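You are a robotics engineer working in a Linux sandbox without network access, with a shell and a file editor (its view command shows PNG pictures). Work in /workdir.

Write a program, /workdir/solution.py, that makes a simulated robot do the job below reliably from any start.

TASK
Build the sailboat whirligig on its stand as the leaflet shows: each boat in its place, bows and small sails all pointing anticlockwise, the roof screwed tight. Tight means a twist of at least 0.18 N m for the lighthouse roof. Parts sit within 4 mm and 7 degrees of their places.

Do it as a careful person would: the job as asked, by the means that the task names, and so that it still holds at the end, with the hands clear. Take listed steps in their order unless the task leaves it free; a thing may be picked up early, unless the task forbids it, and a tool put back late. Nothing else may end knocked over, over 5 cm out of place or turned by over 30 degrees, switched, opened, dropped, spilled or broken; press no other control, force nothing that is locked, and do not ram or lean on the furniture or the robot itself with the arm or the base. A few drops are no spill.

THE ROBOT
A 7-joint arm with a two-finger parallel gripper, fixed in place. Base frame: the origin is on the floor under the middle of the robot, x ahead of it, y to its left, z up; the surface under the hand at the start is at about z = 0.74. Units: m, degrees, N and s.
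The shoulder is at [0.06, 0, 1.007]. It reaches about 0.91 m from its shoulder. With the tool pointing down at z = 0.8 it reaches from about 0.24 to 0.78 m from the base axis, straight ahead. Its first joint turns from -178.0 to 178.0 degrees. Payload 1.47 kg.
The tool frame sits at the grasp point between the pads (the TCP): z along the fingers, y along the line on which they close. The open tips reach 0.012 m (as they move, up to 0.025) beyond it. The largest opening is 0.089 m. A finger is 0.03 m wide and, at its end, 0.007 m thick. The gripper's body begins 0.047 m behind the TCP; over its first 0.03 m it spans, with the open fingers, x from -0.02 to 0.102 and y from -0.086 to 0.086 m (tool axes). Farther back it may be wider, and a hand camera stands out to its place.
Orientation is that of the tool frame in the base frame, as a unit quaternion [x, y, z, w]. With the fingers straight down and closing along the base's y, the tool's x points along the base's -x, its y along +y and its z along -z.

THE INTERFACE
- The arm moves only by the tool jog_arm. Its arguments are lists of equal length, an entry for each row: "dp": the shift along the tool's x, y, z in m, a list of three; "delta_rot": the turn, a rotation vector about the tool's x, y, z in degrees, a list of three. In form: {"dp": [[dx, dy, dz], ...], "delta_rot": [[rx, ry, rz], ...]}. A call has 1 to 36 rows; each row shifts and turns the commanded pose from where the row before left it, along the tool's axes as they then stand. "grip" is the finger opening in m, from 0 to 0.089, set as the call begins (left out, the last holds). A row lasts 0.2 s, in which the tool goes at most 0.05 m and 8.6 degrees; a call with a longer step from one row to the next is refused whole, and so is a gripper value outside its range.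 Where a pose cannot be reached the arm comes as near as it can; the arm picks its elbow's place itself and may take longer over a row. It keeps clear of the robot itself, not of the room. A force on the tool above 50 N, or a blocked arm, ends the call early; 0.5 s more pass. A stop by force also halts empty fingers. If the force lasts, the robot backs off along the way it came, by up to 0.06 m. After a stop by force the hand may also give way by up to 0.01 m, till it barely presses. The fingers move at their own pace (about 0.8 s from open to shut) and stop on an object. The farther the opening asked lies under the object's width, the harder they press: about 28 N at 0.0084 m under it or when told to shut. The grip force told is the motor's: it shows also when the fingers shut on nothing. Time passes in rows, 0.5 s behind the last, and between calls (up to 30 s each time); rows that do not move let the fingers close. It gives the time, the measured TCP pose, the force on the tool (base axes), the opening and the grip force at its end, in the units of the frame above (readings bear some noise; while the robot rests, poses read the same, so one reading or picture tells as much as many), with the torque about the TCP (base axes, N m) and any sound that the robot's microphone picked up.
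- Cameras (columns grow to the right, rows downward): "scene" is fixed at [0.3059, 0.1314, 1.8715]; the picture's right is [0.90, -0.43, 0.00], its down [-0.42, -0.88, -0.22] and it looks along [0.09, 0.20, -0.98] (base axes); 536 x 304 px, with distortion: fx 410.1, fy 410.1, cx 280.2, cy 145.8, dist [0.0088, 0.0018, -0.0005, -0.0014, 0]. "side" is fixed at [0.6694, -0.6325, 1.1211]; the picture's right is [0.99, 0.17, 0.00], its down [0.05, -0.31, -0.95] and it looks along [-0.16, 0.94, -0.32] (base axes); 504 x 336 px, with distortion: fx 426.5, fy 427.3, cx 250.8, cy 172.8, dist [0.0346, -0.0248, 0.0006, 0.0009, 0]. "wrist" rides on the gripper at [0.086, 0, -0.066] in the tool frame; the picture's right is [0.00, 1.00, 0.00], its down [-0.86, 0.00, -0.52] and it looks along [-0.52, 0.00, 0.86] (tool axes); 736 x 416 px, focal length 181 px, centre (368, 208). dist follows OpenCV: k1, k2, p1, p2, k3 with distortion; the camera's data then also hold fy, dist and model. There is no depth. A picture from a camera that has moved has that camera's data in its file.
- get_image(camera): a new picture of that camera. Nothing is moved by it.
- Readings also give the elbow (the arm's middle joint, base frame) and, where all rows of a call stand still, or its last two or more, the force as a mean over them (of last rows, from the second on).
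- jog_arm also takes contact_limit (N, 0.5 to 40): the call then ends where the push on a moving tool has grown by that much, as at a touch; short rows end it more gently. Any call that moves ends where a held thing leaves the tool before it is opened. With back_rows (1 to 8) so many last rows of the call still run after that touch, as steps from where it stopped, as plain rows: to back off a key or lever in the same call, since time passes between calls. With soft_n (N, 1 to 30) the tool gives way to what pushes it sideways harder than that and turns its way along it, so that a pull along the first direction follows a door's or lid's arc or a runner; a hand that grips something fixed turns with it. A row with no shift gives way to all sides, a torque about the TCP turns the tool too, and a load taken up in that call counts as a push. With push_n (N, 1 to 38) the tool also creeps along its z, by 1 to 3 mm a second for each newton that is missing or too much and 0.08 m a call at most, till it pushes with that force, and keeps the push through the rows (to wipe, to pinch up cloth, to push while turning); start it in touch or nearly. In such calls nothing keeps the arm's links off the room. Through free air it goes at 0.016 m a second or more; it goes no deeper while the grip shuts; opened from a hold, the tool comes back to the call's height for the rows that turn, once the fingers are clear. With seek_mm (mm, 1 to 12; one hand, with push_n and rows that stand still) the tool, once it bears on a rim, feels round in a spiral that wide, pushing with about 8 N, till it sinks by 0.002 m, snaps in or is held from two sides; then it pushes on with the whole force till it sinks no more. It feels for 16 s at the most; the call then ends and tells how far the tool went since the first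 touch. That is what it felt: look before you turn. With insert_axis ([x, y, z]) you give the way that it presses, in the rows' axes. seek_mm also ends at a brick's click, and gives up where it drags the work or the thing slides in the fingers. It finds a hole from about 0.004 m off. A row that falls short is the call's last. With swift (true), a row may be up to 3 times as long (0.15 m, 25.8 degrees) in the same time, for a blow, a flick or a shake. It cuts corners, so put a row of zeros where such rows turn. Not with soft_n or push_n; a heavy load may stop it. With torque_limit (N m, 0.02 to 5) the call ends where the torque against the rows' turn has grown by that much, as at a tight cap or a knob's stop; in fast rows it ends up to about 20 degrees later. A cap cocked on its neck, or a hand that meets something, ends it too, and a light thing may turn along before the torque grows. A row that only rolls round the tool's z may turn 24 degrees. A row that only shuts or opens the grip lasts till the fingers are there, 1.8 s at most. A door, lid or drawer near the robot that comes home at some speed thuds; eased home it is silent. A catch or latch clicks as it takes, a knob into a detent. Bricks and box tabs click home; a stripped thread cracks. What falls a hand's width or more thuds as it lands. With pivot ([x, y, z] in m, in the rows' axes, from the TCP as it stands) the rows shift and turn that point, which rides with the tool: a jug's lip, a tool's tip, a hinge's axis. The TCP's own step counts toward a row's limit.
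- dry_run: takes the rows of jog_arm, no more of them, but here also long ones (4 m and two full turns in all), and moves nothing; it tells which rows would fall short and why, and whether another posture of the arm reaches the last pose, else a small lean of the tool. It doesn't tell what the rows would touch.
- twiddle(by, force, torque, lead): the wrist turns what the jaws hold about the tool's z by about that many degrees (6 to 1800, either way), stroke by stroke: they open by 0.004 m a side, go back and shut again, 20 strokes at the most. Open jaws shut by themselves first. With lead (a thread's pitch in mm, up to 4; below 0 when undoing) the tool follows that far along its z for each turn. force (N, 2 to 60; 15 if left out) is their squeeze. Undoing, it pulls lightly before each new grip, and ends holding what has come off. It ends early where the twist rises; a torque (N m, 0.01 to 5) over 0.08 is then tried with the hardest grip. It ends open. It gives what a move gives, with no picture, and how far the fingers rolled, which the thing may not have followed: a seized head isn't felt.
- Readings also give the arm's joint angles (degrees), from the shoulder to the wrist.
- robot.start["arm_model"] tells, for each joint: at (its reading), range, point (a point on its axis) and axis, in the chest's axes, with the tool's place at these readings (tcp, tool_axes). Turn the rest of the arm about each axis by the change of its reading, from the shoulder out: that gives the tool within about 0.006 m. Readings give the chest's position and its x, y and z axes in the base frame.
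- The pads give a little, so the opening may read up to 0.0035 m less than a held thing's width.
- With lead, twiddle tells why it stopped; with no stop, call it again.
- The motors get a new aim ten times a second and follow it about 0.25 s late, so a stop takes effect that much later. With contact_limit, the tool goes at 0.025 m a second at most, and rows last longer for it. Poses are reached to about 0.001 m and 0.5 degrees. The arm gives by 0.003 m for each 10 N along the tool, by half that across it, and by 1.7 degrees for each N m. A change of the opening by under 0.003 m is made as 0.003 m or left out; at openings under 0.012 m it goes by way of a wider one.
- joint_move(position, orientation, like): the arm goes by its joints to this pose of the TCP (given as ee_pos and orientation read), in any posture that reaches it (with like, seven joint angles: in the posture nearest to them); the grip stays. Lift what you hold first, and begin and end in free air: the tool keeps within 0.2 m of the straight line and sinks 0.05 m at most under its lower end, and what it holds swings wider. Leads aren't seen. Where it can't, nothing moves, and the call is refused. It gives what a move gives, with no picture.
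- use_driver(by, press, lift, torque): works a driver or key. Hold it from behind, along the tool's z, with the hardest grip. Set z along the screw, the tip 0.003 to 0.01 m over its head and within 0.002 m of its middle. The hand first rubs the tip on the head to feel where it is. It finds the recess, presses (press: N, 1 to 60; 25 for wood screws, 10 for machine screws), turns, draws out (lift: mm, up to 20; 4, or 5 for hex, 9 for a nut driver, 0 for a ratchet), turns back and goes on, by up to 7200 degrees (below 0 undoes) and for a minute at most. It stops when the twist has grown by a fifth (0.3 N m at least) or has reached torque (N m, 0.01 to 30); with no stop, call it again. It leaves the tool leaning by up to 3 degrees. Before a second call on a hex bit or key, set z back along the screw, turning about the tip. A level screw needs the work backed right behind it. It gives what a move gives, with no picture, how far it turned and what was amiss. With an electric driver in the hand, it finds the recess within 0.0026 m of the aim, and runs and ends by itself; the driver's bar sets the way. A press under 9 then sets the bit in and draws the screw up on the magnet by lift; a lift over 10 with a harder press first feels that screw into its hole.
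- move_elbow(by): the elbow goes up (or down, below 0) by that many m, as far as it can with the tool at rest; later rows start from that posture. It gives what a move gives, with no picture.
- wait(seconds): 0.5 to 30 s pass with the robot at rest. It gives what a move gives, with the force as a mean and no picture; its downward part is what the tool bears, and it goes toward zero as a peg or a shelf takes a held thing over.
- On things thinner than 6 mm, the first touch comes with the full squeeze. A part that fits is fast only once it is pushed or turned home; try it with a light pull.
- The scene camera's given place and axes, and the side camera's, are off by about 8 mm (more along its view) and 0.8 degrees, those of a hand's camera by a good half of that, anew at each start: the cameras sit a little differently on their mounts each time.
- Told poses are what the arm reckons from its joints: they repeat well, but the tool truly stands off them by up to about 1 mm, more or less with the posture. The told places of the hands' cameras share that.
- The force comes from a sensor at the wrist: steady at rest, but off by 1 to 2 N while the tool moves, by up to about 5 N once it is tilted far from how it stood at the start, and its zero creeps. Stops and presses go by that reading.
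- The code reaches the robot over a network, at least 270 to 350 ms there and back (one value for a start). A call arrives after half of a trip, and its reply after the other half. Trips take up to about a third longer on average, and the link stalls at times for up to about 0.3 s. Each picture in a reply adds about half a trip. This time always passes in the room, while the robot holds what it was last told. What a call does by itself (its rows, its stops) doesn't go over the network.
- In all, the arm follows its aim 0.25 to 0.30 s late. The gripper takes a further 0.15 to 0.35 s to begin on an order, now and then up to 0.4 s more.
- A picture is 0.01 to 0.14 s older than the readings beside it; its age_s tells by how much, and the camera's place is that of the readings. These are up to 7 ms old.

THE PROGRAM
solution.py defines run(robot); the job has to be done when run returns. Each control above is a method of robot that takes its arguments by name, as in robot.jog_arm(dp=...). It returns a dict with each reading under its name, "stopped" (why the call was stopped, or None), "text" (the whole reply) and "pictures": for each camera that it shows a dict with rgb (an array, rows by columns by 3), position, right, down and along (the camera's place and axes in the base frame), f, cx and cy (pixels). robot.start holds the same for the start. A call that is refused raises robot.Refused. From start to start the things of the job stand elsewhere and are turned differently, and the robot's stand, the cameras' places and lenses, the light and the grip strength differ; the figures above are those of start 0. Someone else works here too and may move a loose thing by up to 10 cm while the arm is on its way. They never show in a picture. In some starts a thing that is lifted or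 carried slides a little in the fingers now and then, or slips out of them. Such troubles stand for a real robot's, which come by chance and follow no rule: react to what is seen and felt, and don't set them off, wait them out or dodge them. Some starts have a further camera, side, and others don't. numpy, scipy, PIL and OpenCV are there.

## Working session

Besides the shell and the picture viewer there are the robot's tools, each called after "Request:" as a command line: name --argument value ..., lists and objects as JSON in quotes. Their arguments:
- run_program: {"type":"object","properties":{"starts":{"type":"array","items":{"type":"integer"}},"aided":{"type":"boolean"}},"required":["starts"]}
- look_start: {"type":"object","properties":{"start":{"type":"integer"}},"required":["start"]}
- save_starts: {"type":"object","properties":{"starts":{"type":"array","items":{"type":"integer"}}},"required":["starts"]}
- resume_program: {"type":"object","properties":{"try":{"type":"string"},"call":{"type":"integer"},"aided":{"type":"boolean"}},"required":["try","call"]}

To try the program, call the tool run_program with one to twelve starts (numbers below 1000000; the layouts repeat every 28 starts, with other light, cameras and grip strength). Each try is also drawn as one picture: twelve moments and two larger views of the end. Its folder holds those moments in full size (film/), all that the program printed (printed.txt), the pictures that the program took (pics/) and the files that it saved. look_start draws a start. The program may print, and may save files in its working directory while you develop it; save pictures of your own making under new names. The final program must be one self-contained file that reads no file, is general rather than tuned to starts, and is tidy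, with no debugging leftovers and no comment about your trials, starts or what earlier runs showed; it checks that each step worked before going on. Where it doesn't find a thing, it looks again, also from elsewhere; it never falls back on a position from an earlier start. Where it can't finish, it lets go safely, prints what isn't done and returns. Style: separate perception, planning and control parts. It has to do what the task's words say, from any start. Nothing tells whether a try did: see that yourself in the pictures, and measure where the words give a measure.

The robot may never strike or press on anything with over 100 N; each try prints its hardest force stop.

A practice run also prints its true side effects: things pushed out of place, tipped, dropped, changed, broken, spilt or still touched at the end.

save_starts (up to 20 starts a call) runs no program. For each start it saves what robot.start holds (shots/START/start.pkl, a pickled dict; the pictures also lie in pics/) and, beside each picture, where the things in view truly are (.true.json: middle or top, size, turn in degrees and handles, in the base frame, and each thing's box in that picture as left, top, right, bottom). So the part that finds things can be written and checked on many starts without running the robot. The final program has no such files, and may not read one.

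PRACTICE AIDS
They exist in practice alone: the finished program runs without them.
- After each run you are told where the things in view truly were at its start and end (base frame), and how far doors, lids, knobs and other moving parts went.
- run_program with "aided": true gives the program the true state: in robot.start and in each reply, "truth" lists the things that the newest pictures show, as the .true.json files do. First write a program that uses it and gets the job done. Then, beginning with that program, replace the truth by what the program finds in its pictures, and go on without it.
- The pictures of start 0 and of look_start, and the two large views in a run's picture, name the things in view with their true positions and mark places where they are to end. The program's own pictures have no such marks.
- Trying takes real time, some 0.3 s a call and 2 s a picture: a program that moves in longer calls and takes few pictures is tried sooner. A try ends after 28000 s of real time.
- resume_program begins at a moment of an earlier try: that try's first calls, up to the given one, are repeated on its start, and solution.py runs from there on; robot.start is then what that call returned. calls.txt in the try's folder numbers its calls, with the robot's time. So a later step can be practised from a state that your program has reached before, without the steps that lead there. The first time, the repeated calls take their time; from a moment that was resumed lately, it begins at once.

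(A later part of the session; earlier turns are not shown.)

```bash
cd /workdir && cat src/30_find.py
```

```text
def colour_match(body, views, others=()):
    """How much more of its colour the views show within a body's outline than round it."""
    sums, others = np.zeros(4), [other for other in others if other is not body]
    for view in views:
        free, likeness = view.free_of(others), view.likeness(body.kind.colour)
        inside, near, wide = (view.silhouette(body.shape, body.pose_in(view), grow) & free for grow in (0, 2, 5))
        sums += likeness[inside].sum(), inside.sum(), likeness[wide & ~near].sum(), (wide & ~near).sum()
    return sums[0] / max(sums[1], 30) - 0.6 * sums[2] / max(sums[3], 30)


def evidence(body, views, others=()):
    """How well edges and colour bear a body out: about 0.7 where it is, 0.3 where it isn't."""
    return (support(body, views, others) + colour_match(body, views, others)) / 2


def nearest_views(views, body, count=3):
    """The views that show most of a body's edges from closest by."""
    def merit(view):
        return len(view.edges_of(body)[0]) / np.linalg.norm(view.pose[:3, 3] - body.middle) ** 2
    return sorted(views, key=merit, reverse=True)[:count]


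class Map:
    """A square of the table seen from above, pieced together from several views."""

    def __init__(self, views, others, centre, half_side, cell=3 * MM):
        steps = np.arange(-half_side, half_side, cell)
        self.places = np.stack(np.meshgrid(centre[0] + steps, centre[1] + steps), -1)
        self.cell, self.views = cell, []
        for view in views:
            weight = view.free_of(others) * view.steepness ** 5 / (view.pose[2, 3] - TABLE_Z) ** 2
            self.views.append((view, np.float32(weight[..., None])))

    def blend(self, height, layers_of):
        """Lays image layers onto the plane at a height; the last layer tells what was seen at all."""
        plane = shift(*self.places[0, 0], TABLE_Z + height) @ np.diag([self.cell, self.cell, 1, 1])
        total = 0.0
        for view, weight in self.views:
            lens = np.array([[view.focal, 0, view.centre[0]], [0, view.focal, view.centre[1]], [0, 0, 1]])
            homography = lens @ (inverse(view.pose) @ plane)[:3, [0, 1, 3]]
            total = total + cv2.warpPerspective(np.dstack([layers_of(view) * weight, weight]), homography,
                                                self.places.shape[:2], flags=cv2.WARP_INVERSE_MAP + cv2.INTER_LINEAR)
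        return total / (total[..., -1:] + 1e-3)

    def colours(self, height, *names):
        return self.blend(height, lambda view: np.dstack([view.likeness(name) for name in names]))

    def within(self, points):
        """Which cells lie within the convex outline of some points."""
        cells = ((points[:, :2] - self.places[0, 0]) / self.cell).round().astype(np.int32)
        return cv2.fillConvexPoly(np.zeros(self.places.shape[:2], np.uint8), cv2.convexHull(cells), 1)

    def stamp(self, solids, pose, half_side):
        """Which cells of a square round the origin the solids cover, seen from above."""
        half = int(half_side / self.cell)
        covered = np.zeros((2 * half + 1,) * 2, np.uint8)
        for corners in solids:
            cells = half + apply(pose, corners)[:, :2] / self.cell
            cv2.fillConvexPoly(covered, cv2.convexHull((8 * cells).round().astype(np.int32)), 1, shift=3)
        return covered

    def matches(self, colour, height, template, yaws, count):
        """The best poses for a template, which gives for a yaw the cells within and round a thing."""
        own, table, _ = cv2.split(self.colours(height, colour, "table"))
        best, best_yaw = np.full(own.shape, -1.0), np.zeros(own.shape)
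        for yaw in yaws:
            score = sum(cv2.filter2D(layer, -1, np.float32(cells / cells.sum()), borderType=cv2.BORDER_CONSTANT)
                        for layer, cells in zip((own, 0.7 * (table - own)), template(yaw)))
            best_yaw[score > best], best = yaw, np.maximum(score, best)
        for _ in range(count):
            index = np.unravel_index(best.argmax(), best.shape)
            if best[index] > 0.75:
                yield best[index], upright(*self.places[index], TABLE_Z, best_yaw[index])
            best[np.linalg.norm(self.places - self.places[index], axis=2) < 0.02] = -1

    def likely_poses(self, kind):
        """Where a thing may stand upright."""
        centred = shift(*-kind.shape.middle[:2])
        base = max(kind.shape.corners, key=lambda corners: np.ptp(corners[:, :2], axis=0).prod())

        def template(yaw):
            inside = self.stamp(kind.shape.corners, turn("z", yaw) @ centred, kind.shape.extent + 0.02)
            away = cv2.distanceTransform(1 - inside, cv2.DIST_L2, 3) * self.cell
            return inside, (away > 3.5 * MM) & (away < 13 * MM)

        yaws = np.arange(0, max(kind.symmetry, 1), np.clip(0.6 / kind.shape.extent, 4, 15))
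        height = base[:, 2].max() * (0.3 if kind.colour == "black" else 0.7)   # black tops shine
        for score, place in self.matches(kind.colour, height, template, yaws, 4):
            for yaw in (0, 180) if kind.symmetry == 360 else (0,):
                yield score, place @ turn("z", yaw) @ centred

    def patches(self, kind, allowed, count=5):
        """The middles of the largest patches of a kind's colour, at whatever height they show best."""
        heights = np.array([0.005, 0.025, 0.055, 0.09])
        blur = min(kind.shape.extent / 2, 0.018) / self.cell
        layers = np.array([cv2.GaussianBlur(self.colours(height, kind.colour)[..., 0] * allowed, (0, 0), blur)
                           for height in heights])
        for _ in range(count):
            level, *index = np.unravel_index(layers.argmax(), layers.shape)
            place = self.places[tuple(index)]
            if layers.max() > 0.08:
                yield np.r_[place, TABLE_Z + heights[level]]
            layers[:, np.linalg.norm(self.places - place, axis=2) < 0.06] = 0

    def leaflet_poses(self):
        """Where the leaflet may stand: a strip of print with the table before and beside it."""
        def strip(yaw, x0, x1, y0, y1):
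            return self.stamp([np.array(list(product((x0, x1), (y0, y1), [0]))) * MM], turn("z", yaw), 0.27)

        def template(yaw):
            sides = strip(yaw, -30, 30, 225, 255) + strip(yaw, -30, 30, -255, -225)
            return strip(yaw, -8, 60, -215, 215), strip(yaw, -32, -14, -215, 215) + 3 * sides

        return self.matches("print", 0.0, template, np.arange(-90, 120, 3), 5)


def table_grey(views):
    """The colour that the views show most often before the robot: that of the table."""
    layers = Map(views, [], (0.5, 0.05), 0.45, 6 * MM).blend(0, lambda view: view.image)
    colours = np.log(layers[layers[..., 3] > 0.9, :3] + 1)
    grey = np.median(colours, axis=0)
    for _ in range(10):
        weights = np.exp(-0.5 * (((colours - grey).mean(1) / 0.2) ** 2 + ((colours - grey).std(1) / 0.03) ** 2))
        grey = weights @ colours / weights.sum()
    return np.exp(grey).astype(np.float32)


def best_fit(body, starts, views, others=(), play=ON_TABLE, reaches=(4, 3, 2, 1.5)):
    """Fits a body from several starting poses and leaves it at the best; gives its support."""
    best = -1.0, body.pose
    for start in starts:
        body.pose = start
        fit([body], views, others, play, reaches)
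        best = max(best, (support(body, views, others), body.pose), key=itemgetter(0))
    body.pose = best[1]
    return best[0]


def ring_round(pose, distance):
    return [shift(*(turn("z", angle) @ shift(distance))[:3, 3]) @ pose for angle in range(0, 360, 60)]


def search(kind, views, others, centre, half_side):
    """Looks for a thing on the table round a point; gives the best match, or None."""
    area = Map(views, others, centre, half_side, np.clip(kind.shape.extent / 30, 3 * MM, 6 * MM))
    best = 0.0, None
    for score, pose in area.leaflet_poses() if kind is LEAFLET else area.likely_poses(kind):
        body = Body(kind, pose)
        close = nearest_views(views, body)
        edges = best_fit(body, [pose], close, others, reaches=(6, 4, 3, 2, 1.5))
        if edges < 0.55 and kind.symmetry == 0:
            edges = best_fit(body, [body.pose] + ring_round(pose, 9 * MM), close, others)
        merit = score + 2 * edges + colour_match(body, close, others)
        if merit > max(best[0], 2.3):
            best = merit, body
    return best[1]


def outline_poses(kind, point, views, others, starts, may_tip):
    """Moves poses near a point until the part keeps within the patches of its colour; the best first."""
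    random = np.random.default_rng(0)
    skin = 0.92 * (random.choice(kind.shape.skin, 60) - kind.shape.middle)
    fields = [(view, view.colour_distance(kind.colour, others)) for view in views]

    def score(rotations, middles):
        points = np.einsum("nij,kj->nki", rotations.as_matrix(), skin) + middles[:, None]
        lift = np.maximum(TABLE_Z + MM - points[..., 2].min(1), 0)[:, None] * UP
        outside = np.mean([view.sample(view.project(points + lift[:, None]), field) for view, field in fields], (0, 2))
        return outside + 8 * (middles + lift)[:, 2], middles + lift

    rotations = Rotation.from_matrix([start[:3, :3] for start in starts])
    costs, middles = score(rotations, np.tile(point, (len(starts), 1)))
    for spread in np.geomspace(1, 0.05, 200):
        steps = random.normal(0, spread, (len(costs), 6)) * (random.random((len(costs), 6)) < 0.5)
        turned = Rotation.from_rotvec(0.3 * steps[:, :3] * (may_tip, may_tip, 1)) * rotations
        trial, moved = score(turned, middles + 0.02 * steps[:, 3:])
        better = trial < costs
        costs[better], middles[better], rotations[better] = trial[better], moved[better], turned[better]
    poses = []
    for index in np.argsort(costs):
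        pose = make_pose(rotations[index].as_matrix(), middles[index]) @ shift(*-kind.shape.middle)
        if all(has_moved(nearest_twin(kind, pose, other), other, 5 * MM, 10) for other in poses):
            poses.append(pose)
            yield pose


def lying_part(kind, point, views, others):
    """The part in the pose, however tumbled, that best explains what is seen near a point."""
    def refined(pose):
        body = Body(kind, pose)
        fit([body], views, others, TUMBLED, (8, 6, 4, 3, 2, 1.5))
        body.pose = min(twins(kind, body.pose, 1), key=lambda twin: abs(twin[2, 1]))
        sunk = max(TABLE_Z - 2 * MM - kind.shape.bottom(body.pose), 0)
        return evidence(body, views, others) + 0.02 * body.pose[2, 2] - 20 * sunk, body

    sides = [turn("x", angle) for angle in (0, 180, 90, -90)] + [turn("y", angle) for angle in (90, -90)]
    groups = [[turn("z", yaw) @ side for yaw in range(0, 360, 12)] for side in sides]
    starts = list(islice(outline_poses(kind, point, views, others, sum(groups, []), True), 12))
    for group in groups:
        starts += islice(outline_poses(kind, point, views, others, group, False), 3)
    merit, body = max(map(refined, starts), key=itemgetter(0))

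    steps = [shift(*step) for step in 6 * MM * np.vstack([np.eye(3), -np.eye(3)])]
    turns = sides + [turn("y", angle) for angle in (15, -15, 180)]
    changes = steps + [about(kind.shape.middle, change) for change in turns]
    changes += [about(kind.shape.middle, turn("z", 180)) @ shift(x * MM) for x in range(-9, 10, 3)]
    before = -1.0
    while merit > before + 0.02:
        before = merit
        merit, body = max((merit, body), *(refined(body.pose @ change) for change in changes), key=itemgetter(0))
    if tilt_of(body.pose) < 4 and body.pose[2, 3] < TABLE_Z + 4 * MM:
        best_fit(body, [upright(*body.pose[:2, 3], TABLE_Z, heading(body.pose))], views, others)
    return body


class Scene:
    """What is known to be where."""

    WORKSPACE = (0.45, 0.05), 0.8
    HOME = 3.5 * MM     # a part that is seen no higher above its seat has gone home
    SEARCH_ORDER = [STAND, TEAL_ARM, *HULLS, RACK, WHITE_ARM, LEAFLET, BRASS_DISC, GALLERY, WHITE_TOWER,
                    ROOF, LANTERN, BLACK_TOWER]

    def __init__(self):
        self.bodies = []
        self.held_as_seen = None
        self.lost_near = {}
        self.table = np.zeros((0, 2), np.float32)
        self.clutter = np.zeros((0, 3))

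    def the(self, kind):
        return next((body for body in self.bodies if body.kind is kind), None)

    def at(self, joint):
        return next((body for body in self.bodies if body.joint is joint), None)

    def riders(self, base):
        """All that a thing bears."""
        borne = [body for body in self.bodies if body.joint and body.joint.base is base.kind]
        return borne + [rider for body in borne for rider in self.riders(body)]

    def foundation(self, body):
        """The thing on the table that bears a body, or else the body itself."""
        return self.foundation(self.the(body.joint.base)) if body.joint else body

    def spare_sails(self):
        return [body for body in self.bodies if body.kind is SAIL and body.joint not in SAIL_JOINTS]

    @property
    def held(self):
        return next((body for body in self.bodies if body.held), None)

    def without(self, *bodies):
        return [body for body in self.bodies if body not in bodies]

    def seat(self, joint):
        return self.the(joint.base).pose @ joint.offset

    def seats(self, joint):
        """All poses in which a part sits rightly at a joint; the rack takes a sail either way round."""
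        seat = self.seat(joint)
        return [seat, seat @ turn("z", 180)] if joint.base is RACK else twins(joint.kind, seat)

    def missing(self):
        lacking = [kind for kind in self.SEARCH_ORDER if not self.the(kind)]
        return lacking + [SAIL] * (len(HULLS) - sum(body.kind is SAIL for body in self.bodies))

    def take_stock(self, views):
        """Looks for everything that isn't known yet."""
        for kind in self.missing():
            body = self.seated_part(kind, views) if kind is SAIL else search(kind, views, self.bodies, *self.WORKSPACE)
            if body:
                self.bodies.append(body)

    def seated_part(self, kind, views):
        """A part of a kind that is seen at a joint which isn't known to be taken, or None."""
        for joint in RACK_JOINTS + LEAFLET_JOINTS:
            base = self.the(joint.base)
            if joint.kind is kind and base and not self.at(joint) and (base.joint or not base.kind.grips):
                seats = self.seats(joint)[:2 if joint.base is RACK else 1]
                probes = [Body(kind, seat) for seat in seats]
                close = nearest_views(views, probes[0], 4)
                for probe in probes:
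                    fit([probe], close, self.bodies, ON_SEAT)
                merits = [evidence(probe, close, self.bodies) for probe in probes]
                if max(merits) > 0.42:
                    return Body(kind, seats[np.argmax(merits)], joint=joint)
        return None

    def calibrate(self, close, wide):
        """Finds how the camera sits, from close views all round the stand; tells whether they agree."""
        camera, stand, places = close[0].camera, self.the(STAND), []
        for view in close:
            best_fit(stand, [stand.pose] + ring_round(stand.pose, 9 * MM), [view], self.bodies, reaches=(6, 4, 3, 2, 1.5))
            places.append(stand.pose[:3, 3])
        stand.pose = upright(*np.mean(places, axis=0))
        camera.error[3:] += np.mean([(stand.pose[:3, 3] - place) @ view.pose[:3, :3]
                                     for view, place in zip(close, places)], axis=0)
        camera.correction = twist(camera.error)
        fit([stand], close, self.bodies, calibrate=True)
        for body in self.without(stand, *self.spare_sails()):
            self.sight(body, nearest_views(close + wide, body, 4))
        self.bodies = self.without(*self.spare_sails())
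        self.take_stock(close + wide)
        near = [body for body in self.without(*self.spare_sails())
                if gap(body.pose, stand.pose) < 0.4 and body.kind not in (LEAFLET, RACK)]
        fit(near, close, self.bodies, reaches=(3, 2, 1.5, 1.5), calibrate=True)
        return min(support(stand, [view], self.bodies) for view in close) > 0.5

    def map_table(self, views):
        """Finds the table's outline, and what lies on it that is no part of the kit."""
        area = Map(views, self.bodies, *self.WORKSPACE, 5 * MM)
        grey, printed, seen = cv2.split(area.colours(0.0, "table", "print"))
        known = sum(area.within(apply(body.pose, np.vstack(body.shape.corners))) for body in self.bodies)
        bare = cv2.morphologyEx(np.uint8((grey > 0.6) & (printed < 0.5)), cv2.MORPH_OPEN, np.ones((5, 5)))
        labels = cv2.connectedComponents(bare)[1]
        top = labels == np.bincount(labels[labels > 0]).argmax()
        self.table = cv2.convexHull(area.places[top].astype(np.float32))[:, 0]
        odd = (grey < 0.5) & (seen > 0.9) & (cv2.dilate(known, np.ones((9, 9))) == 0)
        odd = cv2.morphologyEx(np.uint8(odd), cv2.MORPH_OPEN, np.ones((5, 5)))[::2, ::2] > 0
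        self.clutter = np.array([(x, y, TABLE_Z + z) for x, y in area.places[::2, ::2][odd]
                                 if self.inland((x, y)) > 0.03 for z in (0.02, 0.05, 0.08)]).reshape(-1, 3)

    def inland(self, point):
        """How far a point lies within the table's edge."""
        return cv2.pointPolygonTest(self.table, (float(point[0]), float(point[1])), True)

    def sight(self, body, views):
        """Finds a thing again near where it was, with all that it bears; tells whether it did."""
        if body.joint:
            self.sight(self.foundation(body), views)
            return self.sight_closely(body, views) is not None
        if self.riders(body) or body.kind is STAND:
            return self.sight_together([body] + self.riders(body), views)
        others = self.without(body)
        again = Body(body.kind, body.pose)
        fit([again], views, others, reaches=(6, 4, 3, 2, 1.5))
        found = [again, search(body.kind, views, others, body.middle, 0.13 + body.shape.extent)]
        merit, best = max(((evidence(match, views, others) + 0.03 * (match is again), match)
                           for match in found if match), key=itemgetter(0))
        if merit > 0.45:
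            body.pose = nearest_twin(best.kind, best.pose, body.pose)
        return merit > 0.45

    def sight_together(self, parts, views):
        """Finds things again that move as one with the first of them."""
        shape, before, others = Shape(), parts[0].pose, self.without(*parts)
        for part in parts:
            shape.join(part.shape, inverse(before) @ part.pose)
        whole = Body(Kind("group", shape, parts[0].kind.colour), before)
        turns = any(part.kind.symmetry for part in parts)

        def starts():
            yield [before]
            yield ([whole.pose] + ring_round(before, 5 * MM) + ring_round(before, 11 * MM)
                   + [before @ turn("z", yaw) for yaw in (-4, 4, -8, 8, -12, 12) if turns])
            moved = search(parts[0].kind, views, others, parts[0].middle, 0.13 + parts[0].shape.extent)
            place = nearest_twin(moved.kind, moved.pose, before) if moved else before
            yield [whole.pose] + [place @ turn("z", yaw) for yaw in range(-42, 45, 6) if turns or yaw == 0]

        for poses, enough in zip(starts(), (0.75, 0.6, 0.45)):
            if best_fit(whole, poses, views, others, (0, 0, 5 * turns, 8, 8, 0)) > enough:
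                for part in parts:
                    part.pose = whole.pose @ inverse(before) @ part.pose
                return True
        return False

    def sight_closely(self, body, views):
        """Where exactly one part of a group is, or None. The group itself is left rigid."""
        probe = Body(body.kind, body.pose)
        starts = [body.pose @ turn("z", yaw) for yaw in (0, -2, 2)] + ring_round(body.pose, 2.5 * MM)
        play = ON_SEAT if body.kind.symmetry else (0, 0, 0) + ON_SEAT[3:]
        merit = best_fit(probe, starts[:None if body.kind.symmetry else 1], views, self.without(body), play, (3, 2, 1.5, 1.5))
        return probe.pose if merit > 0.45 else None

    def sight_seat(self, joint, views):
        """Where exactly a part is to sit, or None if what bears it isn't seen."""
        base = self.the(joint.base)
        self.sight(self.foundation(base), views)
        pose = self.sight_closely(base, views)
        return None if pose is None else pose @ joint.offset

    def sight_mounted(self, body, views):
        """How far above its seat a mounted part is seen to be, or None if it isn't seen there."""
        probe, others = Body(body.kind, body.pose), self.without(body)
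        for rises in ((0, -5, 5, 10, 15), np.arange(20, body.joint.depth / MM + 10, 5)):
            best_fit(probe, [shift(z=rise * MM) @ body.pose for rise in rises], views, others, (1, 1, 2, 0.4, 0.4, 3))
            if evidence(probe, views, others) > 0.4:
                return probe.pose[2, 3] - body.pose[2, 3]
        return None

    def seize(self, body, view, hold):
        """Notes that the jaws have shut on a part, which centres it and squares it between them."""
        pose = inverse(view.tool) @ body.pose
        pinched = apply(hold, (0, 0, 0))
        meant = turn("y", rotation_between(inverse(pose), hold)[1]) @ inverse(hold)
        body.pose = shift(*(apply(pose, pinched) - apply(meant, pinched)) * (1, 0, 1)) @ meant
        body.held, body.joint = True, None
        merit, self.held_as_seen = self.pose_in_hand([body.pose], view, IN_HAND)
        return merit > 0.4

    def pose_in_hand(self, starts, view, play):
        """The support and the pose of the held part, from the best of several starting poses."""
        probe = Body(self.held.kind, starts[0], held=True)
        return best_fit(probe, starts, [view], self.without(self.held), play, (3, 2, 1.5, 1.5)), probe.pose

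    def sight_held(self, view):
        """Finds the held part's place between the pads closely; tells whether it is seen there.

        One view tells little about depth. So only the change since the jaws shut is trusted, and it
        is put down to a slide toward the tips unless another motion explains the picture far better.
        """
        body, before = self.held, self.held_as_seen
        merit, pose = self.pose_in_hand([before], view, SLIDING)
        if merit < 0.75 or has_moved(before, pose, 1.5 * MM, 2):
            starts = [shift(z=z * MM) @ about((0, 0, 0.015), turn("y", angle)) @ before
                      for z, angle in product((0, 4, 8, 12, -5), (0, -10, 10))]
            slid = self.pose_in_hand(starts, view, SLIDING)
            pushed = self.pose_in_hand([shift(x * MM) @ start for x in (0, -4, 4) for start in starts], view, IN_HAND)
            merit, pose = max((merit + 0.18, pose), (slid[0] + 0.12, slid[1]), pushed, key=itemgetter(0))
        if has_moved(before, pose, 1.5 * MM, 2):
            body.pose, self.held_as_seen = pose @ inverse(before) @ body.pose, pose
        fit([body], [view], self.bodies, (0, 0, 0, 3, 1, 0), reaches=(3, 2, 1.5))
        return support(Body(body.kind, pose, held=True), [view], self.without(body)) > 0.4

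    def forget(self, body, tool=None):
        """Notes that a part is no longer where it was; one that was held was lost near the tool."""
        self.lost_near[body.kind] = (tool if body.held else body.pose)[:2, 3]
        self.bodies = self.without(body, *self.riders(body))

    def review(self, views):
        """Checks on all that is known, and forgets the parts that aren't where they were."""
        for body in sorted(self.without(self.the(LEAFLET)), key=lambda body: body.joint is not None):
            close = nearest_views(views, body, 4)
            if not body.joint:
                if not self.sight(body, close) and body.kind.grips:
                    self.forget(body)
            elif body.joint not in ROD_JOINTS and body in self.bodies:
                height = self.sight_mounted(body, close)
                if height is None:
                    self.forget(body)
                elif height > self.HOME:
                    body.checked = False

    def leads(self, kind, views):
        """Points over the table near which a missing part may be, the likeliest first."""
        for body in (self.seated_part(kind, views), search(kind, views, self.bodies, *self.WORKSPACE)):
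            if body and self.inland(body.middle) > 0:
                yield body.middle
        area = Map(views, self.bodies, *self.WORKSPACE, 5 * MM)
        away = np.linalg.norm(area.places - self.lost_near.get(kind, area.places), axis=2)
        yield from area.patches(kind, area.within(self.table) * np.float32(ramp(away, 0.6, 0.1) + 0.6) / 1.6)

    def bears(self, body):
        """Whether the table or a known thing is there to bear a part."""
        skin = apply(body.pose, body.shape.skin)
        gaps = [skin[:, 2].min() - TABLE_Z] + [other.shape.distance(other.pose, skin) for other in self.bodies]
        return self.inland(body.middle) > -0.02 and min(gaps) < 0.01

    def make_out(self, kind, point, views):
        """Finds out from close views how a part near a point sits or lies; gives it, or None."""
        self.sight(self.the(STAND), views)
        found = filter(None, (self.seated_part(kind, views), lying_part(kind, point, views, self.bodies)))
        merit, body = max(((evidence(body, views, self.bodies) + 0.1 * bool(body.joint), body) for body in found),
                          key=itemgetter(0))
        if merit < 0.5 or not self.bears(body):
            return None
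        self.bodies.append(body)
        return body


def twins(kind, pose, step=15):
    """The poses in which a thing looks the same."""
    return [pose @ turn("z", yaw) for yaw in range(0, 360, kind.symmetry or step)]


def lookalikes(body):
    """The poses in which a body looks the same and has the same side up."""
    return twins(body.kind, body.pose) if abs(body.pose[2, 2]) > 0.999 else [body.pose]


def nearest_twin(kind, pose, model):
    relative = pose[:3, :3].T @ model[:3, :3]
    yaw = np.degrees(np.arctan2(relative[1, 0] - relative[0, 1], relative[0, 0] + relative[1, 1]))
    return pose @ turn("z", kind.symmetry * round(yaw / kind.symmetry) if kind.symmetry else yaw)
```

```bash
cd /workdir && cat src/45_plan.py src/50_arm.py src/40_kin.py
```

```text
def wrist_turn(tool):
    return wrap(untilted_heading(tool) - bearing(tool[:3, 3]))


def arc(start, end):
    """Poses from start to end that swing round the shoulder and never wind the wrist up."""
    def numbers(tool):
        direction = bearing(tool[:3, 3])
        return np.r_[direction, radius(tool[:3, 3]), tool[2, 3], wrist_turn(tool), lean_of(turn("z", -direction) @ tool)]

    first, change = numbers(start), numbers(end) - numbers(start)
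    length = np.linalg.norm([np.radians(change[0]) * 0.6, change[1], change[2]])
    count = int(max(length / 0.04, (abs(change[3]) + np.degrees(np.linalg.norm(change[4:]))) / 12)) + 1
    return [polar(*row[:3]) @ twist(np.r_[row[4:], 0, 0, 0]) @ turn("z", row[3]) @ FINGERS_DOWN
            for row in first + np.linspace(0, 1, count + 1)[1:, None] * change]


def box_distance(boxes, pose, points, far=0.04):
    """The distance from boxes (given in the frame pose) to the nearest of the points, far at most."""
    local = apply(inverse(pose), points)
    local = local[((local > boxes[:, 0].min(0) - far) & (local < boxes[:, 1].max(0) + far)).all(1)]
    outside = np.maximum(np.maximum(boxes[:, None, 0] - local, local - boxes[:, None, 1]), 0)
    return np.sqrt(np.einsum("ijk,ijk->ij", outside, outside).min(initial=far ** 2))


def lowest_point(boxes, pose):
    return pose[2, 3] + (boxes * pose[2, :3]).min(1).sum(1).min()


def hand_on(frame, width, tilt):
    """The tool's pose for a grip, leaning by tilt; the tips' low corner then takes the grip's place."""
    half_finger, angle = 15 * MM, np.radians(tilt)
    ahead = 0.85 * half_finger * np.cos(angle) * np.clip(tilt / 30, -1, 1)
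    return (frame @ shift(ahead, 0, half_finger * abs(np.sin(angle))) @ turn("y", -tilt)
            @ FINGERS_DOWN @ shift(z=-fingertip(width)))


def grip_frame(grip, pose):
    """For a part at a pose: a frame in it with y along the grip, z upward and its origin where the tips go."""
    up = pose[2, :3]
    ahead = unit(np.cross(grip.axis, up))
    room = apply(pose, grip.point)[2] - TABLE_Z - 0.7 * MM - (grip.width / 2 + 14 * MM) * abs(up @ grip.axis)
    axes = np.column_stack([ahead, grip.axis, np.cross(ahead, grip.axis)])
    return make_pose(axes, grip.point) @ shift(z=-min(grip.depth, room))


def lean_cost(degrees):
    return abs(degrees) / 30 + (degrees / 35) ** 2


def release_pose(kind, hold, width):
    """How a held part is let go over the origin: as near to upright as the hand allows, or a sail flat."""
    axis = unit(np.cross(UP, hold[:3, 2]) + 1e-6 * hold[:3, 1])
    for lean in np.radians((0, 90) if kind is SAIL else range(0, 180, 5)):
        pose = twist(np.r_[lean * axis, 0, 0, 0])
        pose = shift(*-apply(pose, kind.shape.middle)[:2], -kind.shape.bottom(pose)) @ pose
        fall = max(0.7 * MM - lowest_point(hand_boxes(width + 10 * MM), pose @ hold), 0)
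        if tilt_of(pose @ hold) > 124 and fall < 0.02:
            break
    return shift(z=fall) @ pose


@dataclass
class Grasp:
    """How a part is taken up: by which grip, the tool's pose, and the opening on the way in."""
    cost: float = np.inf
    grip: Grip = None
    tool: np.ndarray = None
    opening: float = 0.0


def cheaper(first, second):
    return second if second.cost < first.cost else first


class Planner:
    """Chooses grasps, places and routes that the arm can reach and that touch nothing."""

    HOVER = 0.06
    WIDEST = 0.088
    WRIST_LIMIT = 160
    TILTS = (0, 10, -10, 20, -20, 28, -28, 35, -35, 42, 48, 55)

    def __init__(self, kinematics, scene):
        self.kinematics, self.scene = kinematics, scene

    def obstacles(self, *ignored):
        standing = [body for body in self.scene.without(*ignored) if not body.held]
        return np.vstack([self.scene.clutter] + [apply(body.pose, body.shape.skin) for body in standing])

    def clearance(self, tool, opening, points, held=None):
        """The room round the hand, the forearm and what is held; -1 if the pose can't be had."""
        boxes = hand_boxes(opening)
        room = box_distance(boxes, tool, points)
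        if held:
            room = min(room, held.shape.distance(tool @ held.pose, points))
        if room < MM or lowest_point(boxes, tool) < TABLE_Z + 0.5 * MM:
            return -1.0
        angles = self.kinematics.solve(tool)
        if angles is None:
            return -1.0
        joints = self.kinematics.forward(angles)[1]
        links = np.vstack([np.linspace(joints[3], joints[4], 12), np.linspace(joints[4], joints[6], 4)])
        high = points[points[:, 2] > links[:, 2].min() - 0.1]
        return min(room, np.linalg.norm(high[:, None] - links, axis=2).min(initial=1.0) - 0.055)

    def access(self, tool, opening, points, rises):
        """What it costs to bring the hand straight down to a pose; infinite if it can't be done."""
        room = np.inf
        for rise in rises:
            room = min(room, self.clearance(shift(z=rise) @ tool, opening, points))
            if room < 1.5 * MM:
                return np.inf
        wound_up = abs(self.kinematics.solve(shift(z=rises[0]) @ tool)[6]) > self.WRIST_LIMIT
        return np.inf if wound_up else max(0.0, 8 - room / MM) / 2 + abs(wrist_turn(tool)) / 150

    def cheapest(self, tools, cost_of):
        """The tool pose of least cost, trying those first that turn the wrist least."""
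        best = np.inf, None
        for tool in sorted(tools, key=lambda tool: abs(wrist_turn(tool))):
            if abs(wrist_turn(tool)) / 150 >= best[0]:
                break
            best = min(best, (cost_of(tool), tool), key=itemgetter(0))
        return best

    def holds(self, body, grips):
        """The ways to hold a part as it lies, cheapest first: cost, grip and the tool in the part's frame."""
        found = []
        for grip, tilt in product(grips, self.TILTS):
            if abs(body.pose[2, :3] @ grip.axis) < 0.4:
                for yaw in (0, 180) if len(lookalikes(body)) < 3 else (0,):
                    hold = hand_on(grip_frame(grip, body.pose) @ turn("z", yaw), grip.width, tilt)
                    if box_distance(hand_boxes(grip.width + 10 * MM), hold, body.shape.skin) > 1.5 * MM:
                        cost = grip.cost + lean_cost(tilt) + lean_cost(180 - tilt_of(hold)) + 0.3 * (tilt < 0)
                        found.append((cost, grip, hold))
        return sorted(found, key=itemgetter(0))

    def grasp(self, body, grip, hold):
        """The best way in to a part with a given hold, with the jaws as wide as there is room for."""
        best, points = Grasp(), self.obstacles()
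        for spare, least_cost in ((18 * MM, 0), (10 * MM, 1.5), (5 * MM, 2.7)):
            opening = min(grip.width + spare, self.WIDEST)
            if least_cost < best.cost:
                cost, tool = self.cheapest([pose @ hold for pose in lookalikes(body)],
                                           lambda tool: self.access(tool, opening, points, (0, self.HOVER, 0.03)))
                best = cheaper(best, Grasp(cost, grip, tool, opening))
        return best

    def best_grasp(self, body, grips, further_cost=lambda grip, hold: 0.0, slant=180):
        """The best grasp of a part that leans by slant at most, counting what it costs afterwards; or None."""
        best = Grasp()
        for cost, grip, hold in self.holds(body, grips):
            if cost < best.cost:
                cost += further_cost(grip, hold) if 179 - tilt_of(hold) < slant else np.inf
            if cost < best.cost:
                grasp = self.grasp(body, grip, hold)
                grasp.cost += cost
                best = cheaper(best, grasp)
        return best if best.grip else None

    def placing(self, poses, depth, hold, width, points):
        """The best of the tool poses that bring a held part down to one of the poses."""
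        rises = max(depth - 0.04, 0), max(depth + 0.025, self.HOVER)
        return self.cheapest([pose @ hold for pose in poses],
                             lambda tool: self.access(tool, width + 10 * MM, points, rises))

    def way_out(self, body):
        """The shift away from the stand after which a part can be lifted straight up; mostly nil."""
        points, outward = self.obstacles(body), unit((body.middle - self.scene.the(STAND).middle) * (1, 1, 0))
        for step in np.arange(0, 0.2, 0.02)[:, None] * outward:
            poses = [shift(*step + rise * UP) @ body.pose for rise in (0.025, 0.045, self.HOVER)]
            if min(body.shape.distance(pose, points) for pose in poses) > MM:
                return step
        return np.zeros(3)

    def fitting(self, body, joint):
        """The best grasp for lifting a part straight up and fitting it at a joint, or None."""
        if self.way_out(body).any():
            return None
        points, seats = self.obstacles(body), self.scene.seats(joint)
        return self.best_grasp(body, [grip for grip in body.kind.grips if not grip.makeshift],
                               lambda grip, hold: self.placing(seats, joint.depth, hold, grip.width, points)[0],
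                               body.kind.slant)

    def parking(self, body):
        """The best grasp for bringing a part to where it is easier to take up, or None.

        A sail goes to the rack, or else is laid down head toward the robot; other parts end nearer to upright.
        """
        def further_cost(grip, hold):
            tilt = tilt_of(release_pose(body.kind, hold, grip.width))
            better = hold[2, 0] < 0 if body.kind is SAIL else tilt < tilt_of(body.pose) - 50
            return tilt / 5 + (0 if better or tilt < 30 else 20)

        racking = (self.fitting(body, joint) for joint in self.free_slots() if body.kind is SAIL)
        return next(filter(None, racking), None) or self.best_grasp(body, body.kind.grips, further_cost)

    def squaring(self, body):
        """The best grasp for squaring a part on its seat, or None."""
        return self.best_grasp(body, [grip for grip in body.kind.grips if grip.axis[2] == 0])

    def free_spot(self, width, near):
        """The tool's pose for putting the held part on bare table, in easy reach and clear of the whirligig."""
        body, points, stand = self.scene.held, self.obstacles(), self.scene.the(STAND)
        hold = inverse(body.pose)
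        rest = release_pose(body.kind, hold, width)
        spots = [polar(direction, distance, TABLE_Z)
                 for direction, distance in product(range(-70, 110, 5), np.arange(0.36, 0.65, 0.04))]
        yaws = range(0, 360, 15)
        if (body.kind in HULLS and tilt_of(rest) < 20) or (body.kind is not SAIL and tilt_of(rest) > 45):
            # Laid crosswise, it can be taken either way round afterwards.
            yaws = [yaw for yaw in yaws if 45 <= (yaw + untilted_heading(rest @ hold)) % 180 <= 135]
        for spot in sorted(spots, key=lambda spot: gap(spot, near)):
            poses = [pose for pose in (spot @ turn("z", yaw) @ rest for yaw in yaws)
                     if gap(spot, stand.pose) > 0.21 + body.shape.extent / 2
                     and min(map(self.scene.inland, apply(pose, body.shape.boxes.reshape(-1, 3)))) > 0.04
                     and body.shape.distance(pose, points) > 0.03]
            tool = self.placing(poses, 0.035, hold, width, points)[1] if len(poses) >= 4 else None
            if tool is not None and (body.kind is not SAIL
                                     or self.best_grasp(Body(SAIL, tool @ body.pose), SAIL_GRIPS[:3], slant=SAIL.slant)):
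                return tool
        return None

    def free_slots(self):
        """The joints of the rack that hold no sail, the nearest to the robot first."""
        free = [joint for joint in RACK_JOINTS if not self.scene.at(joint)]
        return sorted(free, key=lambda joint: radius(self.scene.seat(joint)[:3, 3]))

    def free_slot(self, width):
        """A joint of the rack to which the held sail can be brought, or None."""
        hold, points = inverse(self.scene.held.pose), self.obstacles()
        return next((joint for joint in self.free_slots() if 179 - tilt_of(hold) < SAIL.slant
                     and self.placing(self.scene.seats(joint), joint.depth, hold, width, points)[0] < np.inf), None)

    def cross_heading(self):
        """The heading for the teal arm that keeps the pegs in reach and the boats clear of other things."""
        stand = self.scene.the(STAND)
        others = [body for body in self.scene.without(stand) if body.kind not in (BRASS_DISC, TEAL_ARM)]
        skins = [apply(body.pose, body.shape.skin) for body in others]
        boat = np.vstack([np.linspace((0, 0, 0), (140, 0, 0), 15), np.linspace((122, -45, 0), (122, 67, 0), 12)]) * MM

        def cost(yaw):
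            boats = [apply(upright(*stand.pose[:3, 3], yaw + quarter), boat) for quarter in range(0, 360, 90)]
            reach = np.array([radius(points[-5]) for points in boats])
            total = (np.maximum(np.maximum(reach - 0.67, 0.31 - reach), 0) ** 2).sum() / 0.03 ** 2
            for skin in skins:
                away = cdist(np.vstack(boats)[:, :2], skin[:, :2]).min()
                total += max(0, 1 - away / 0.06) * (10 if skin[:, 2].max() > TABLE_Z + 0.06 else 1)
            return total

        return min(bearing(stand.pose[:3, 3]) + np.arange(-45, 45, 5), key=cost)

    def in_the_way(self):
        """The parts that lie where they couldn't be taken up once the cross is on."""
        stand, blocked = self.scene.the(STAND), []
        poses = {body: body.pose for body in self.scene.bodies}
        for yaw in (-4, 4):
            stand.pose = poses[stand] @ turn("z", yaw)
            for joint in ROD_JOINTS + HULL_JOINTS:
                if body := self.scene.the(joint.kind):
                    near = gap(body.pose, stand.pose) < 0.2 + body.shape.extent
                    if near and joint not in ROD_JOINTS[:2] and body not in blocked and not self.fitting(body, joint):
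                        blocked.append(body)
                    body.pose = self.scene.seat(joint)
            for body, pose in poses.items():
                body.pose = pose
        return blocked

    def next_sail(self, joints):
        """The joint and the sail to bring together next: the hardest pair of the easiest pairing."""
        sails, no_way = self.scene.spare_sails(), 100
        grasps = [[self.fitting(sail, joint) for joint in joints] for sail in sails]
        costs = np.array([[grasp.cost if grasp else no_way for grasp in row] for row in grasps])
        row, column = max(zip(*linear_sum_assignment(costs)), key=lambda pair: costs[pair] % no_way)
        return joints[column], sails[row]

    def viewpoint(self, tool, opening, aside, back=0.03):
        """A free pose near the given one, set aside and back so that the camera sees past the fingers."""
        points = self.obstacles()
        for rise, share in product((0.025, 0.055, 0.09, 0.13, 0.18, 0.24), (1, 0)):
            poses = [self.within_reach(shift(z=rise) @ tool @ shift(-share * back, side)) for side in (aside, -aside)]
            rooms = [self.clearance(pose, opening, points, self.scene.held) for pose in poses]
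            if max(rooms) > 8 * MM:
                break
        return poses[np.argmax(rooms)]

    def clear_height(self, tool, opening, room):
        """How far above a pose the hand first has so much room round it."""
        boxes, points = hand_boxes(opening), self.obstacles()
        return next((rise for rise in np.arange(0, 0.2, MM)
                     if box_distance(boxes, shift(z=rise) @ tool, points) > room), 0.2)

    def within_reach(self, tool):
        """The pose itself, or the nearest one at that height and bearing that the arm reaches."""
        inward = unit(np.r_[SHOULDER[:2] - tool[:2, 3], 0]) * np.sign(radius(tool[:3, 3]) - 0.45)
        for step in np.arange(0, 0.6, 0.01):
            if self.kinematics.solve(shift(*step * inward) @ tool) is not None:
                return shift(*step * inward) @ tool
        return tool

    def climb(self, tool, height):
        """Poses that lead up to a height, as straight as the arm's reach allows."""
        count = int(np.ceil(max(height - tool[2, 3], 0) / 0.03))
        return [self.within_reach(shift(z=rise) @ tool) for rise in np.linspace(0, height - tool[2, 3], count + 1)[1:]]

    def route(self, start, end, opening):
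        """Poses that lead from start to end: up, round and down, no higher than is needed; or None."""
        points, held = self.obstacles(), self.scene.held

        def room(poses):
            return min((self.clearance(tool, opening, points, held) for tool in poses), default=1.0)

        best, wanted = (-np.inf, None), min(0.025, abs(room([start])) - MM, room([end]) - MM)
        for height in np.arange(max(start[2, 3], end[2, 3]), 1.2, 0.025):
            up, down = [start] + self.climb(start, height), self.climb(end, height)[::-1] + [end]
            over = [self.within_reach(tool) for tool in arc(up[-1], down[0])[:-1]]
            spare = min(room(over[1:-1]) - 0.025, room(up[1:] + over[:1] + over[-1:] + down) - wanted)
            best = max(best, (spare, up[1:] + up[-1:] + over + down[:1] + down), key=itemgetter(0))
            if spare >= 0:
                break
        return best[1] if best[0] > -0.5 and wanted > 0 else None


# ======================================================================================
# Control
# ======================================================================================

def hexagonal_grid(spacing, size):
    """Points (x, y) round the origin."""
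    return [spacing * np.array([i + j / 2, j * np.sqrt(3) / 2]) for i, j in product(range(-size, size + 1), repeat=2)]


class Arm:
    """Moves the hand and reads its senses. Each move starts from the pose last read."""

    MAX_ROWS = 36

    def __init__(self, robot):
        self.robot, self.camera = robot, HandCamera()
        self._read(robot.start)
        self.opening_asked = self.opening

    def _read(self, reply):
        self.tool = make_pose(Rotation.from_quat(reply["orientation"]).as_matrix(), reply["ee_pos"])
        self.opening, self.angles = reply["gripper_width"], np.array(reply["joint angles"])

    def _order(self, control, **arguments):
        """Calls one of the robot's controls; gives the reason if it is stopped."""
        try:
            reply = control(**arguments)
        except self.robot.Refused as refusal:
            raise Trouble(f"the robot refused a move ({refusal})") from refusal
        self._read(reply)
        return reply.get("stopped")

    def look(self):
        view = View(self.robot.get_image(camera="wrist")["pictures"]["wrist"], self.camera, self.opening)
        self.tool = view.tool
        return view

    def _jog(self, poses, step=0.04, pause=1, **options):
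        """Goes through the poses in straight lines; gives the reason if it is stopped on the way."""
        rows = []
        for start, end in zip([self.tool] + poses, poses):
            offset, rotation = end[:3, 3] - start[:3, 3], rotation_between(start, end)
            count = int(max(np.linalg.norm(offset) / step, np.linalg.norm(rotation) / 8)) + 1
            for done in np.arange(count) / count:
                axes = start[:3, :3] @ Rotation.from_rotvec(done * rotation, degrees=True).as_matrix()
                rows.append(np.r_[offset @ axes, rotation] / count)
        rows = np.array(rows + [np.zeros(6)] * pause)
        for chunk in np.array_split(rows, -(-len(rows) // self.MAX_ROWS)):
            stopped = self._order(self.robot.jog_arm, dp=chunk[:, :3].tolist(), delta_rot=chunk[:, 3:].tolist(),
                                  **options)
            if stopped:
                return stopped
        return None

    def move(self, poses, step=0.04):
        """Goes through the poses in free air."""
        stopped = self._jog(poses, step)
        if stopped or (poses and has_moved(self.tool, poses[-1], 0.012, 4)):
            raise Trouble(stopped or "the hand didn't get to where it was sent")

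    def rise(self, height):
        self.move([shift(z=height) @ self.tool], step=0.02)

    def feel(self, pose, force=4, step=0.01):
        """Goes to a pose slowly; tells whether it touched something first."""
        stopped = self._jog([pose], step, contact_limit=force)
        if "as was asked" in (stopped or ""):
            return True
        if stopped or has_moved(self.tool, pose):
            raise Trouble(stopped or "the hand didn't get to where it was sent")
        return False

    def lower(self, height):
        """Goes straight down to a height, the last of the way very gently, unless it touches first."""
        goal = shift(z=height - self.tool[2, 3]) @ self.tool
        if not self.feel(shift(z=0.013) @ goal):
            self.feel(goal, 3, 2 * MM)

    def rest(self):
        self._order(self.robot.wait, seconds=1)

    @property
    def jaws_empty(self):
        return self.opening < self.opening_asked + 2 * MM

    def set_jaws(self, opening):
        self.opening_asked = opening
        self._jog([], pause=2, grip=opening)

    def set_posture(self, tool, angles):
        """Goes to a pose by the joints; tells whether it got there."""
        try:
            return not self._order(self.robot.joint_move, position=tool[:3, 3].tolist(), like=angles.tolist(),
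                                   orientation=Rotation.from_matrix(tool[:3, :3]).as_quat().tolist())
        except Trouble:
            return False

    @property
    def contorted(self):
        return abs(self.angles[2]) > 75 or abs(self.angles[4]) > 120

    def raise_elbow(self):
        """Brings the elbow back up if it has wandered to the side."""
        if abs(self.angles[2]) > 30 and self.angles[1] > 12:
            self._order(self.robot.move_elbow, by=0.2)

    def work_down(self, height):
        """Lowers a held part to a height. Where it catches, it taps round the place where it got deepest."""
        start, place, deepest, ledge = self.tool, np.zeros(2), np.zeros(2), np.inf
        untried, taps = [], 0
        while self.feel(shift(*place, height - 1.5 * MM - start[2, 3]) @ start, 3, 2 * MM):
            level, taps = self.tool[2, 3], taps + 1
            if level < ledge - 2.5 * MM:
                untried, taps = [step + place for step in hexagonal_grid(0.8 * MM, 6) if step.any()], 0
            if level < ledge - 0.6 * MM:
                deepest, ledge = place, level
            if level < height + 2 * MM or taps > 24:
                return
            place = untried.pop(np.argmin(np.linalg.norm(np.array(untried) - deepest, axis=1)))
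            self.move([shift(z=2 * MM) @ self.tool, shift(*place, level + 2 * MM - start[2, 3]) @ start])

    def screw(self, torque):
        """Turns what is between the jaws by one turn at most and unwinds the wrist; tells whether it got tight."""
        wrist = self.angles[6]
        stopped = self._order(self.robot.twiddle, by=360, force=25, torque=torque, lead=1.25)
        self.move([self.tool @ turn("z", share * (wrist - self.angles[6])) for share in (0.5, 1.0)])
        return "torque asked" in (stopped or "")


# ======================================================================================
# Planning
# ======================================================================================

class Kinematics:
    """The arm's joints, from the model that the robot gives at the start."""

    LOW = np.array([-170, -40, -60, 40, -110, -90, -172])
    HIGH = np.array([170, 110, 60, 166, 110, 170, 172])
    EASE = np.array([1, 1, 0.15, 1, 1, 1, 1])

    def __init__(self, start):
        model = start["arm_model"]
        chest = make_pose(np.array(start["chest axes"]).T, start["chest position"])
        self.zero = np.array(model["at"])
        self.points = apply(chest, model["point"])
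        self.axes = unit(np.array(model["axis"]) @ chest[:3, :3].T)
        tool_axes = Rotation.from_matrix(np.array(model["tool_axes"]).T).as_matrix()
        self.tool = chest @ make_pose(tool_axes, model["tcp"])

    def forward(self, angles):
        """The tool's pose, and a point and the direction of each joint's axis."""
        turns = Rotation.from_rotvec(self.axes * np.radians(angles - self.zero)[:, None]).as_matrix()
        moved, points, axes = np.eye(4), [], []
        for point, axis, rotation in zip(self.points, self.axes, turns):
            points.append(apply(moved, point))
            axes.append(moved[:3, :3] @ axis)
            moved = moved @ make_pose(rotation, point - rotation @ point)
        return moved @ self.tool, np.array(points), np.array(axes)

    def solve(self, pose):
        """Joint angles with the elbow up that reach the pose well within the limits, or None."""
        direction = bearing(pose[:3, 3])
        angles = np.array([direction, 20, 0, 100, 0, 50, wrap(direction - untilted_heading(pose))])
        last = np.inf
        for count in range(40):
            tool, points, axes = self.forward(angles)
            miss = np.r_[pose[:3, 3] - tool[:3, 3],
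                         0.25 * Rotation.from_matrix(pose[:3, :3] @ tool[:3, :3].T).as_rotvec()]
            size = np.linalg.norm(miss)
            if size < 0.5 * MM:
                return angles
            if count > 6 and size > 0.93 * last:
                break
            last = size
            rates = np.vstack([np.cross(axes, tool[:3, 3] - points).T, 0.25 * axes.T]) * self.EASE
            step = self.EASE * np.degrees(rates.T @ np.linalg.solve(rates @ rates.T + 1e-4 * np.eye(6), miss))
            angles = np.clip(angles + step * min(1, 25 / np.abs(step).max()), self.LOW, self.HIGH)
        return None


def lean_of(tool):
    """The rotation vector (radians, base axes) that takes a plumb tool to this one's slant."""
    axis = np.cross(-UP, tool[:3, 2])
    return unit(axis) * np.arctan2(np.linalg.norm(axis), -tool[2, 2])


def untilted_heading(tool):
    return heading(twist(np.r_[-lean_of(tool), 0, 0, 0]) @ tool)
```

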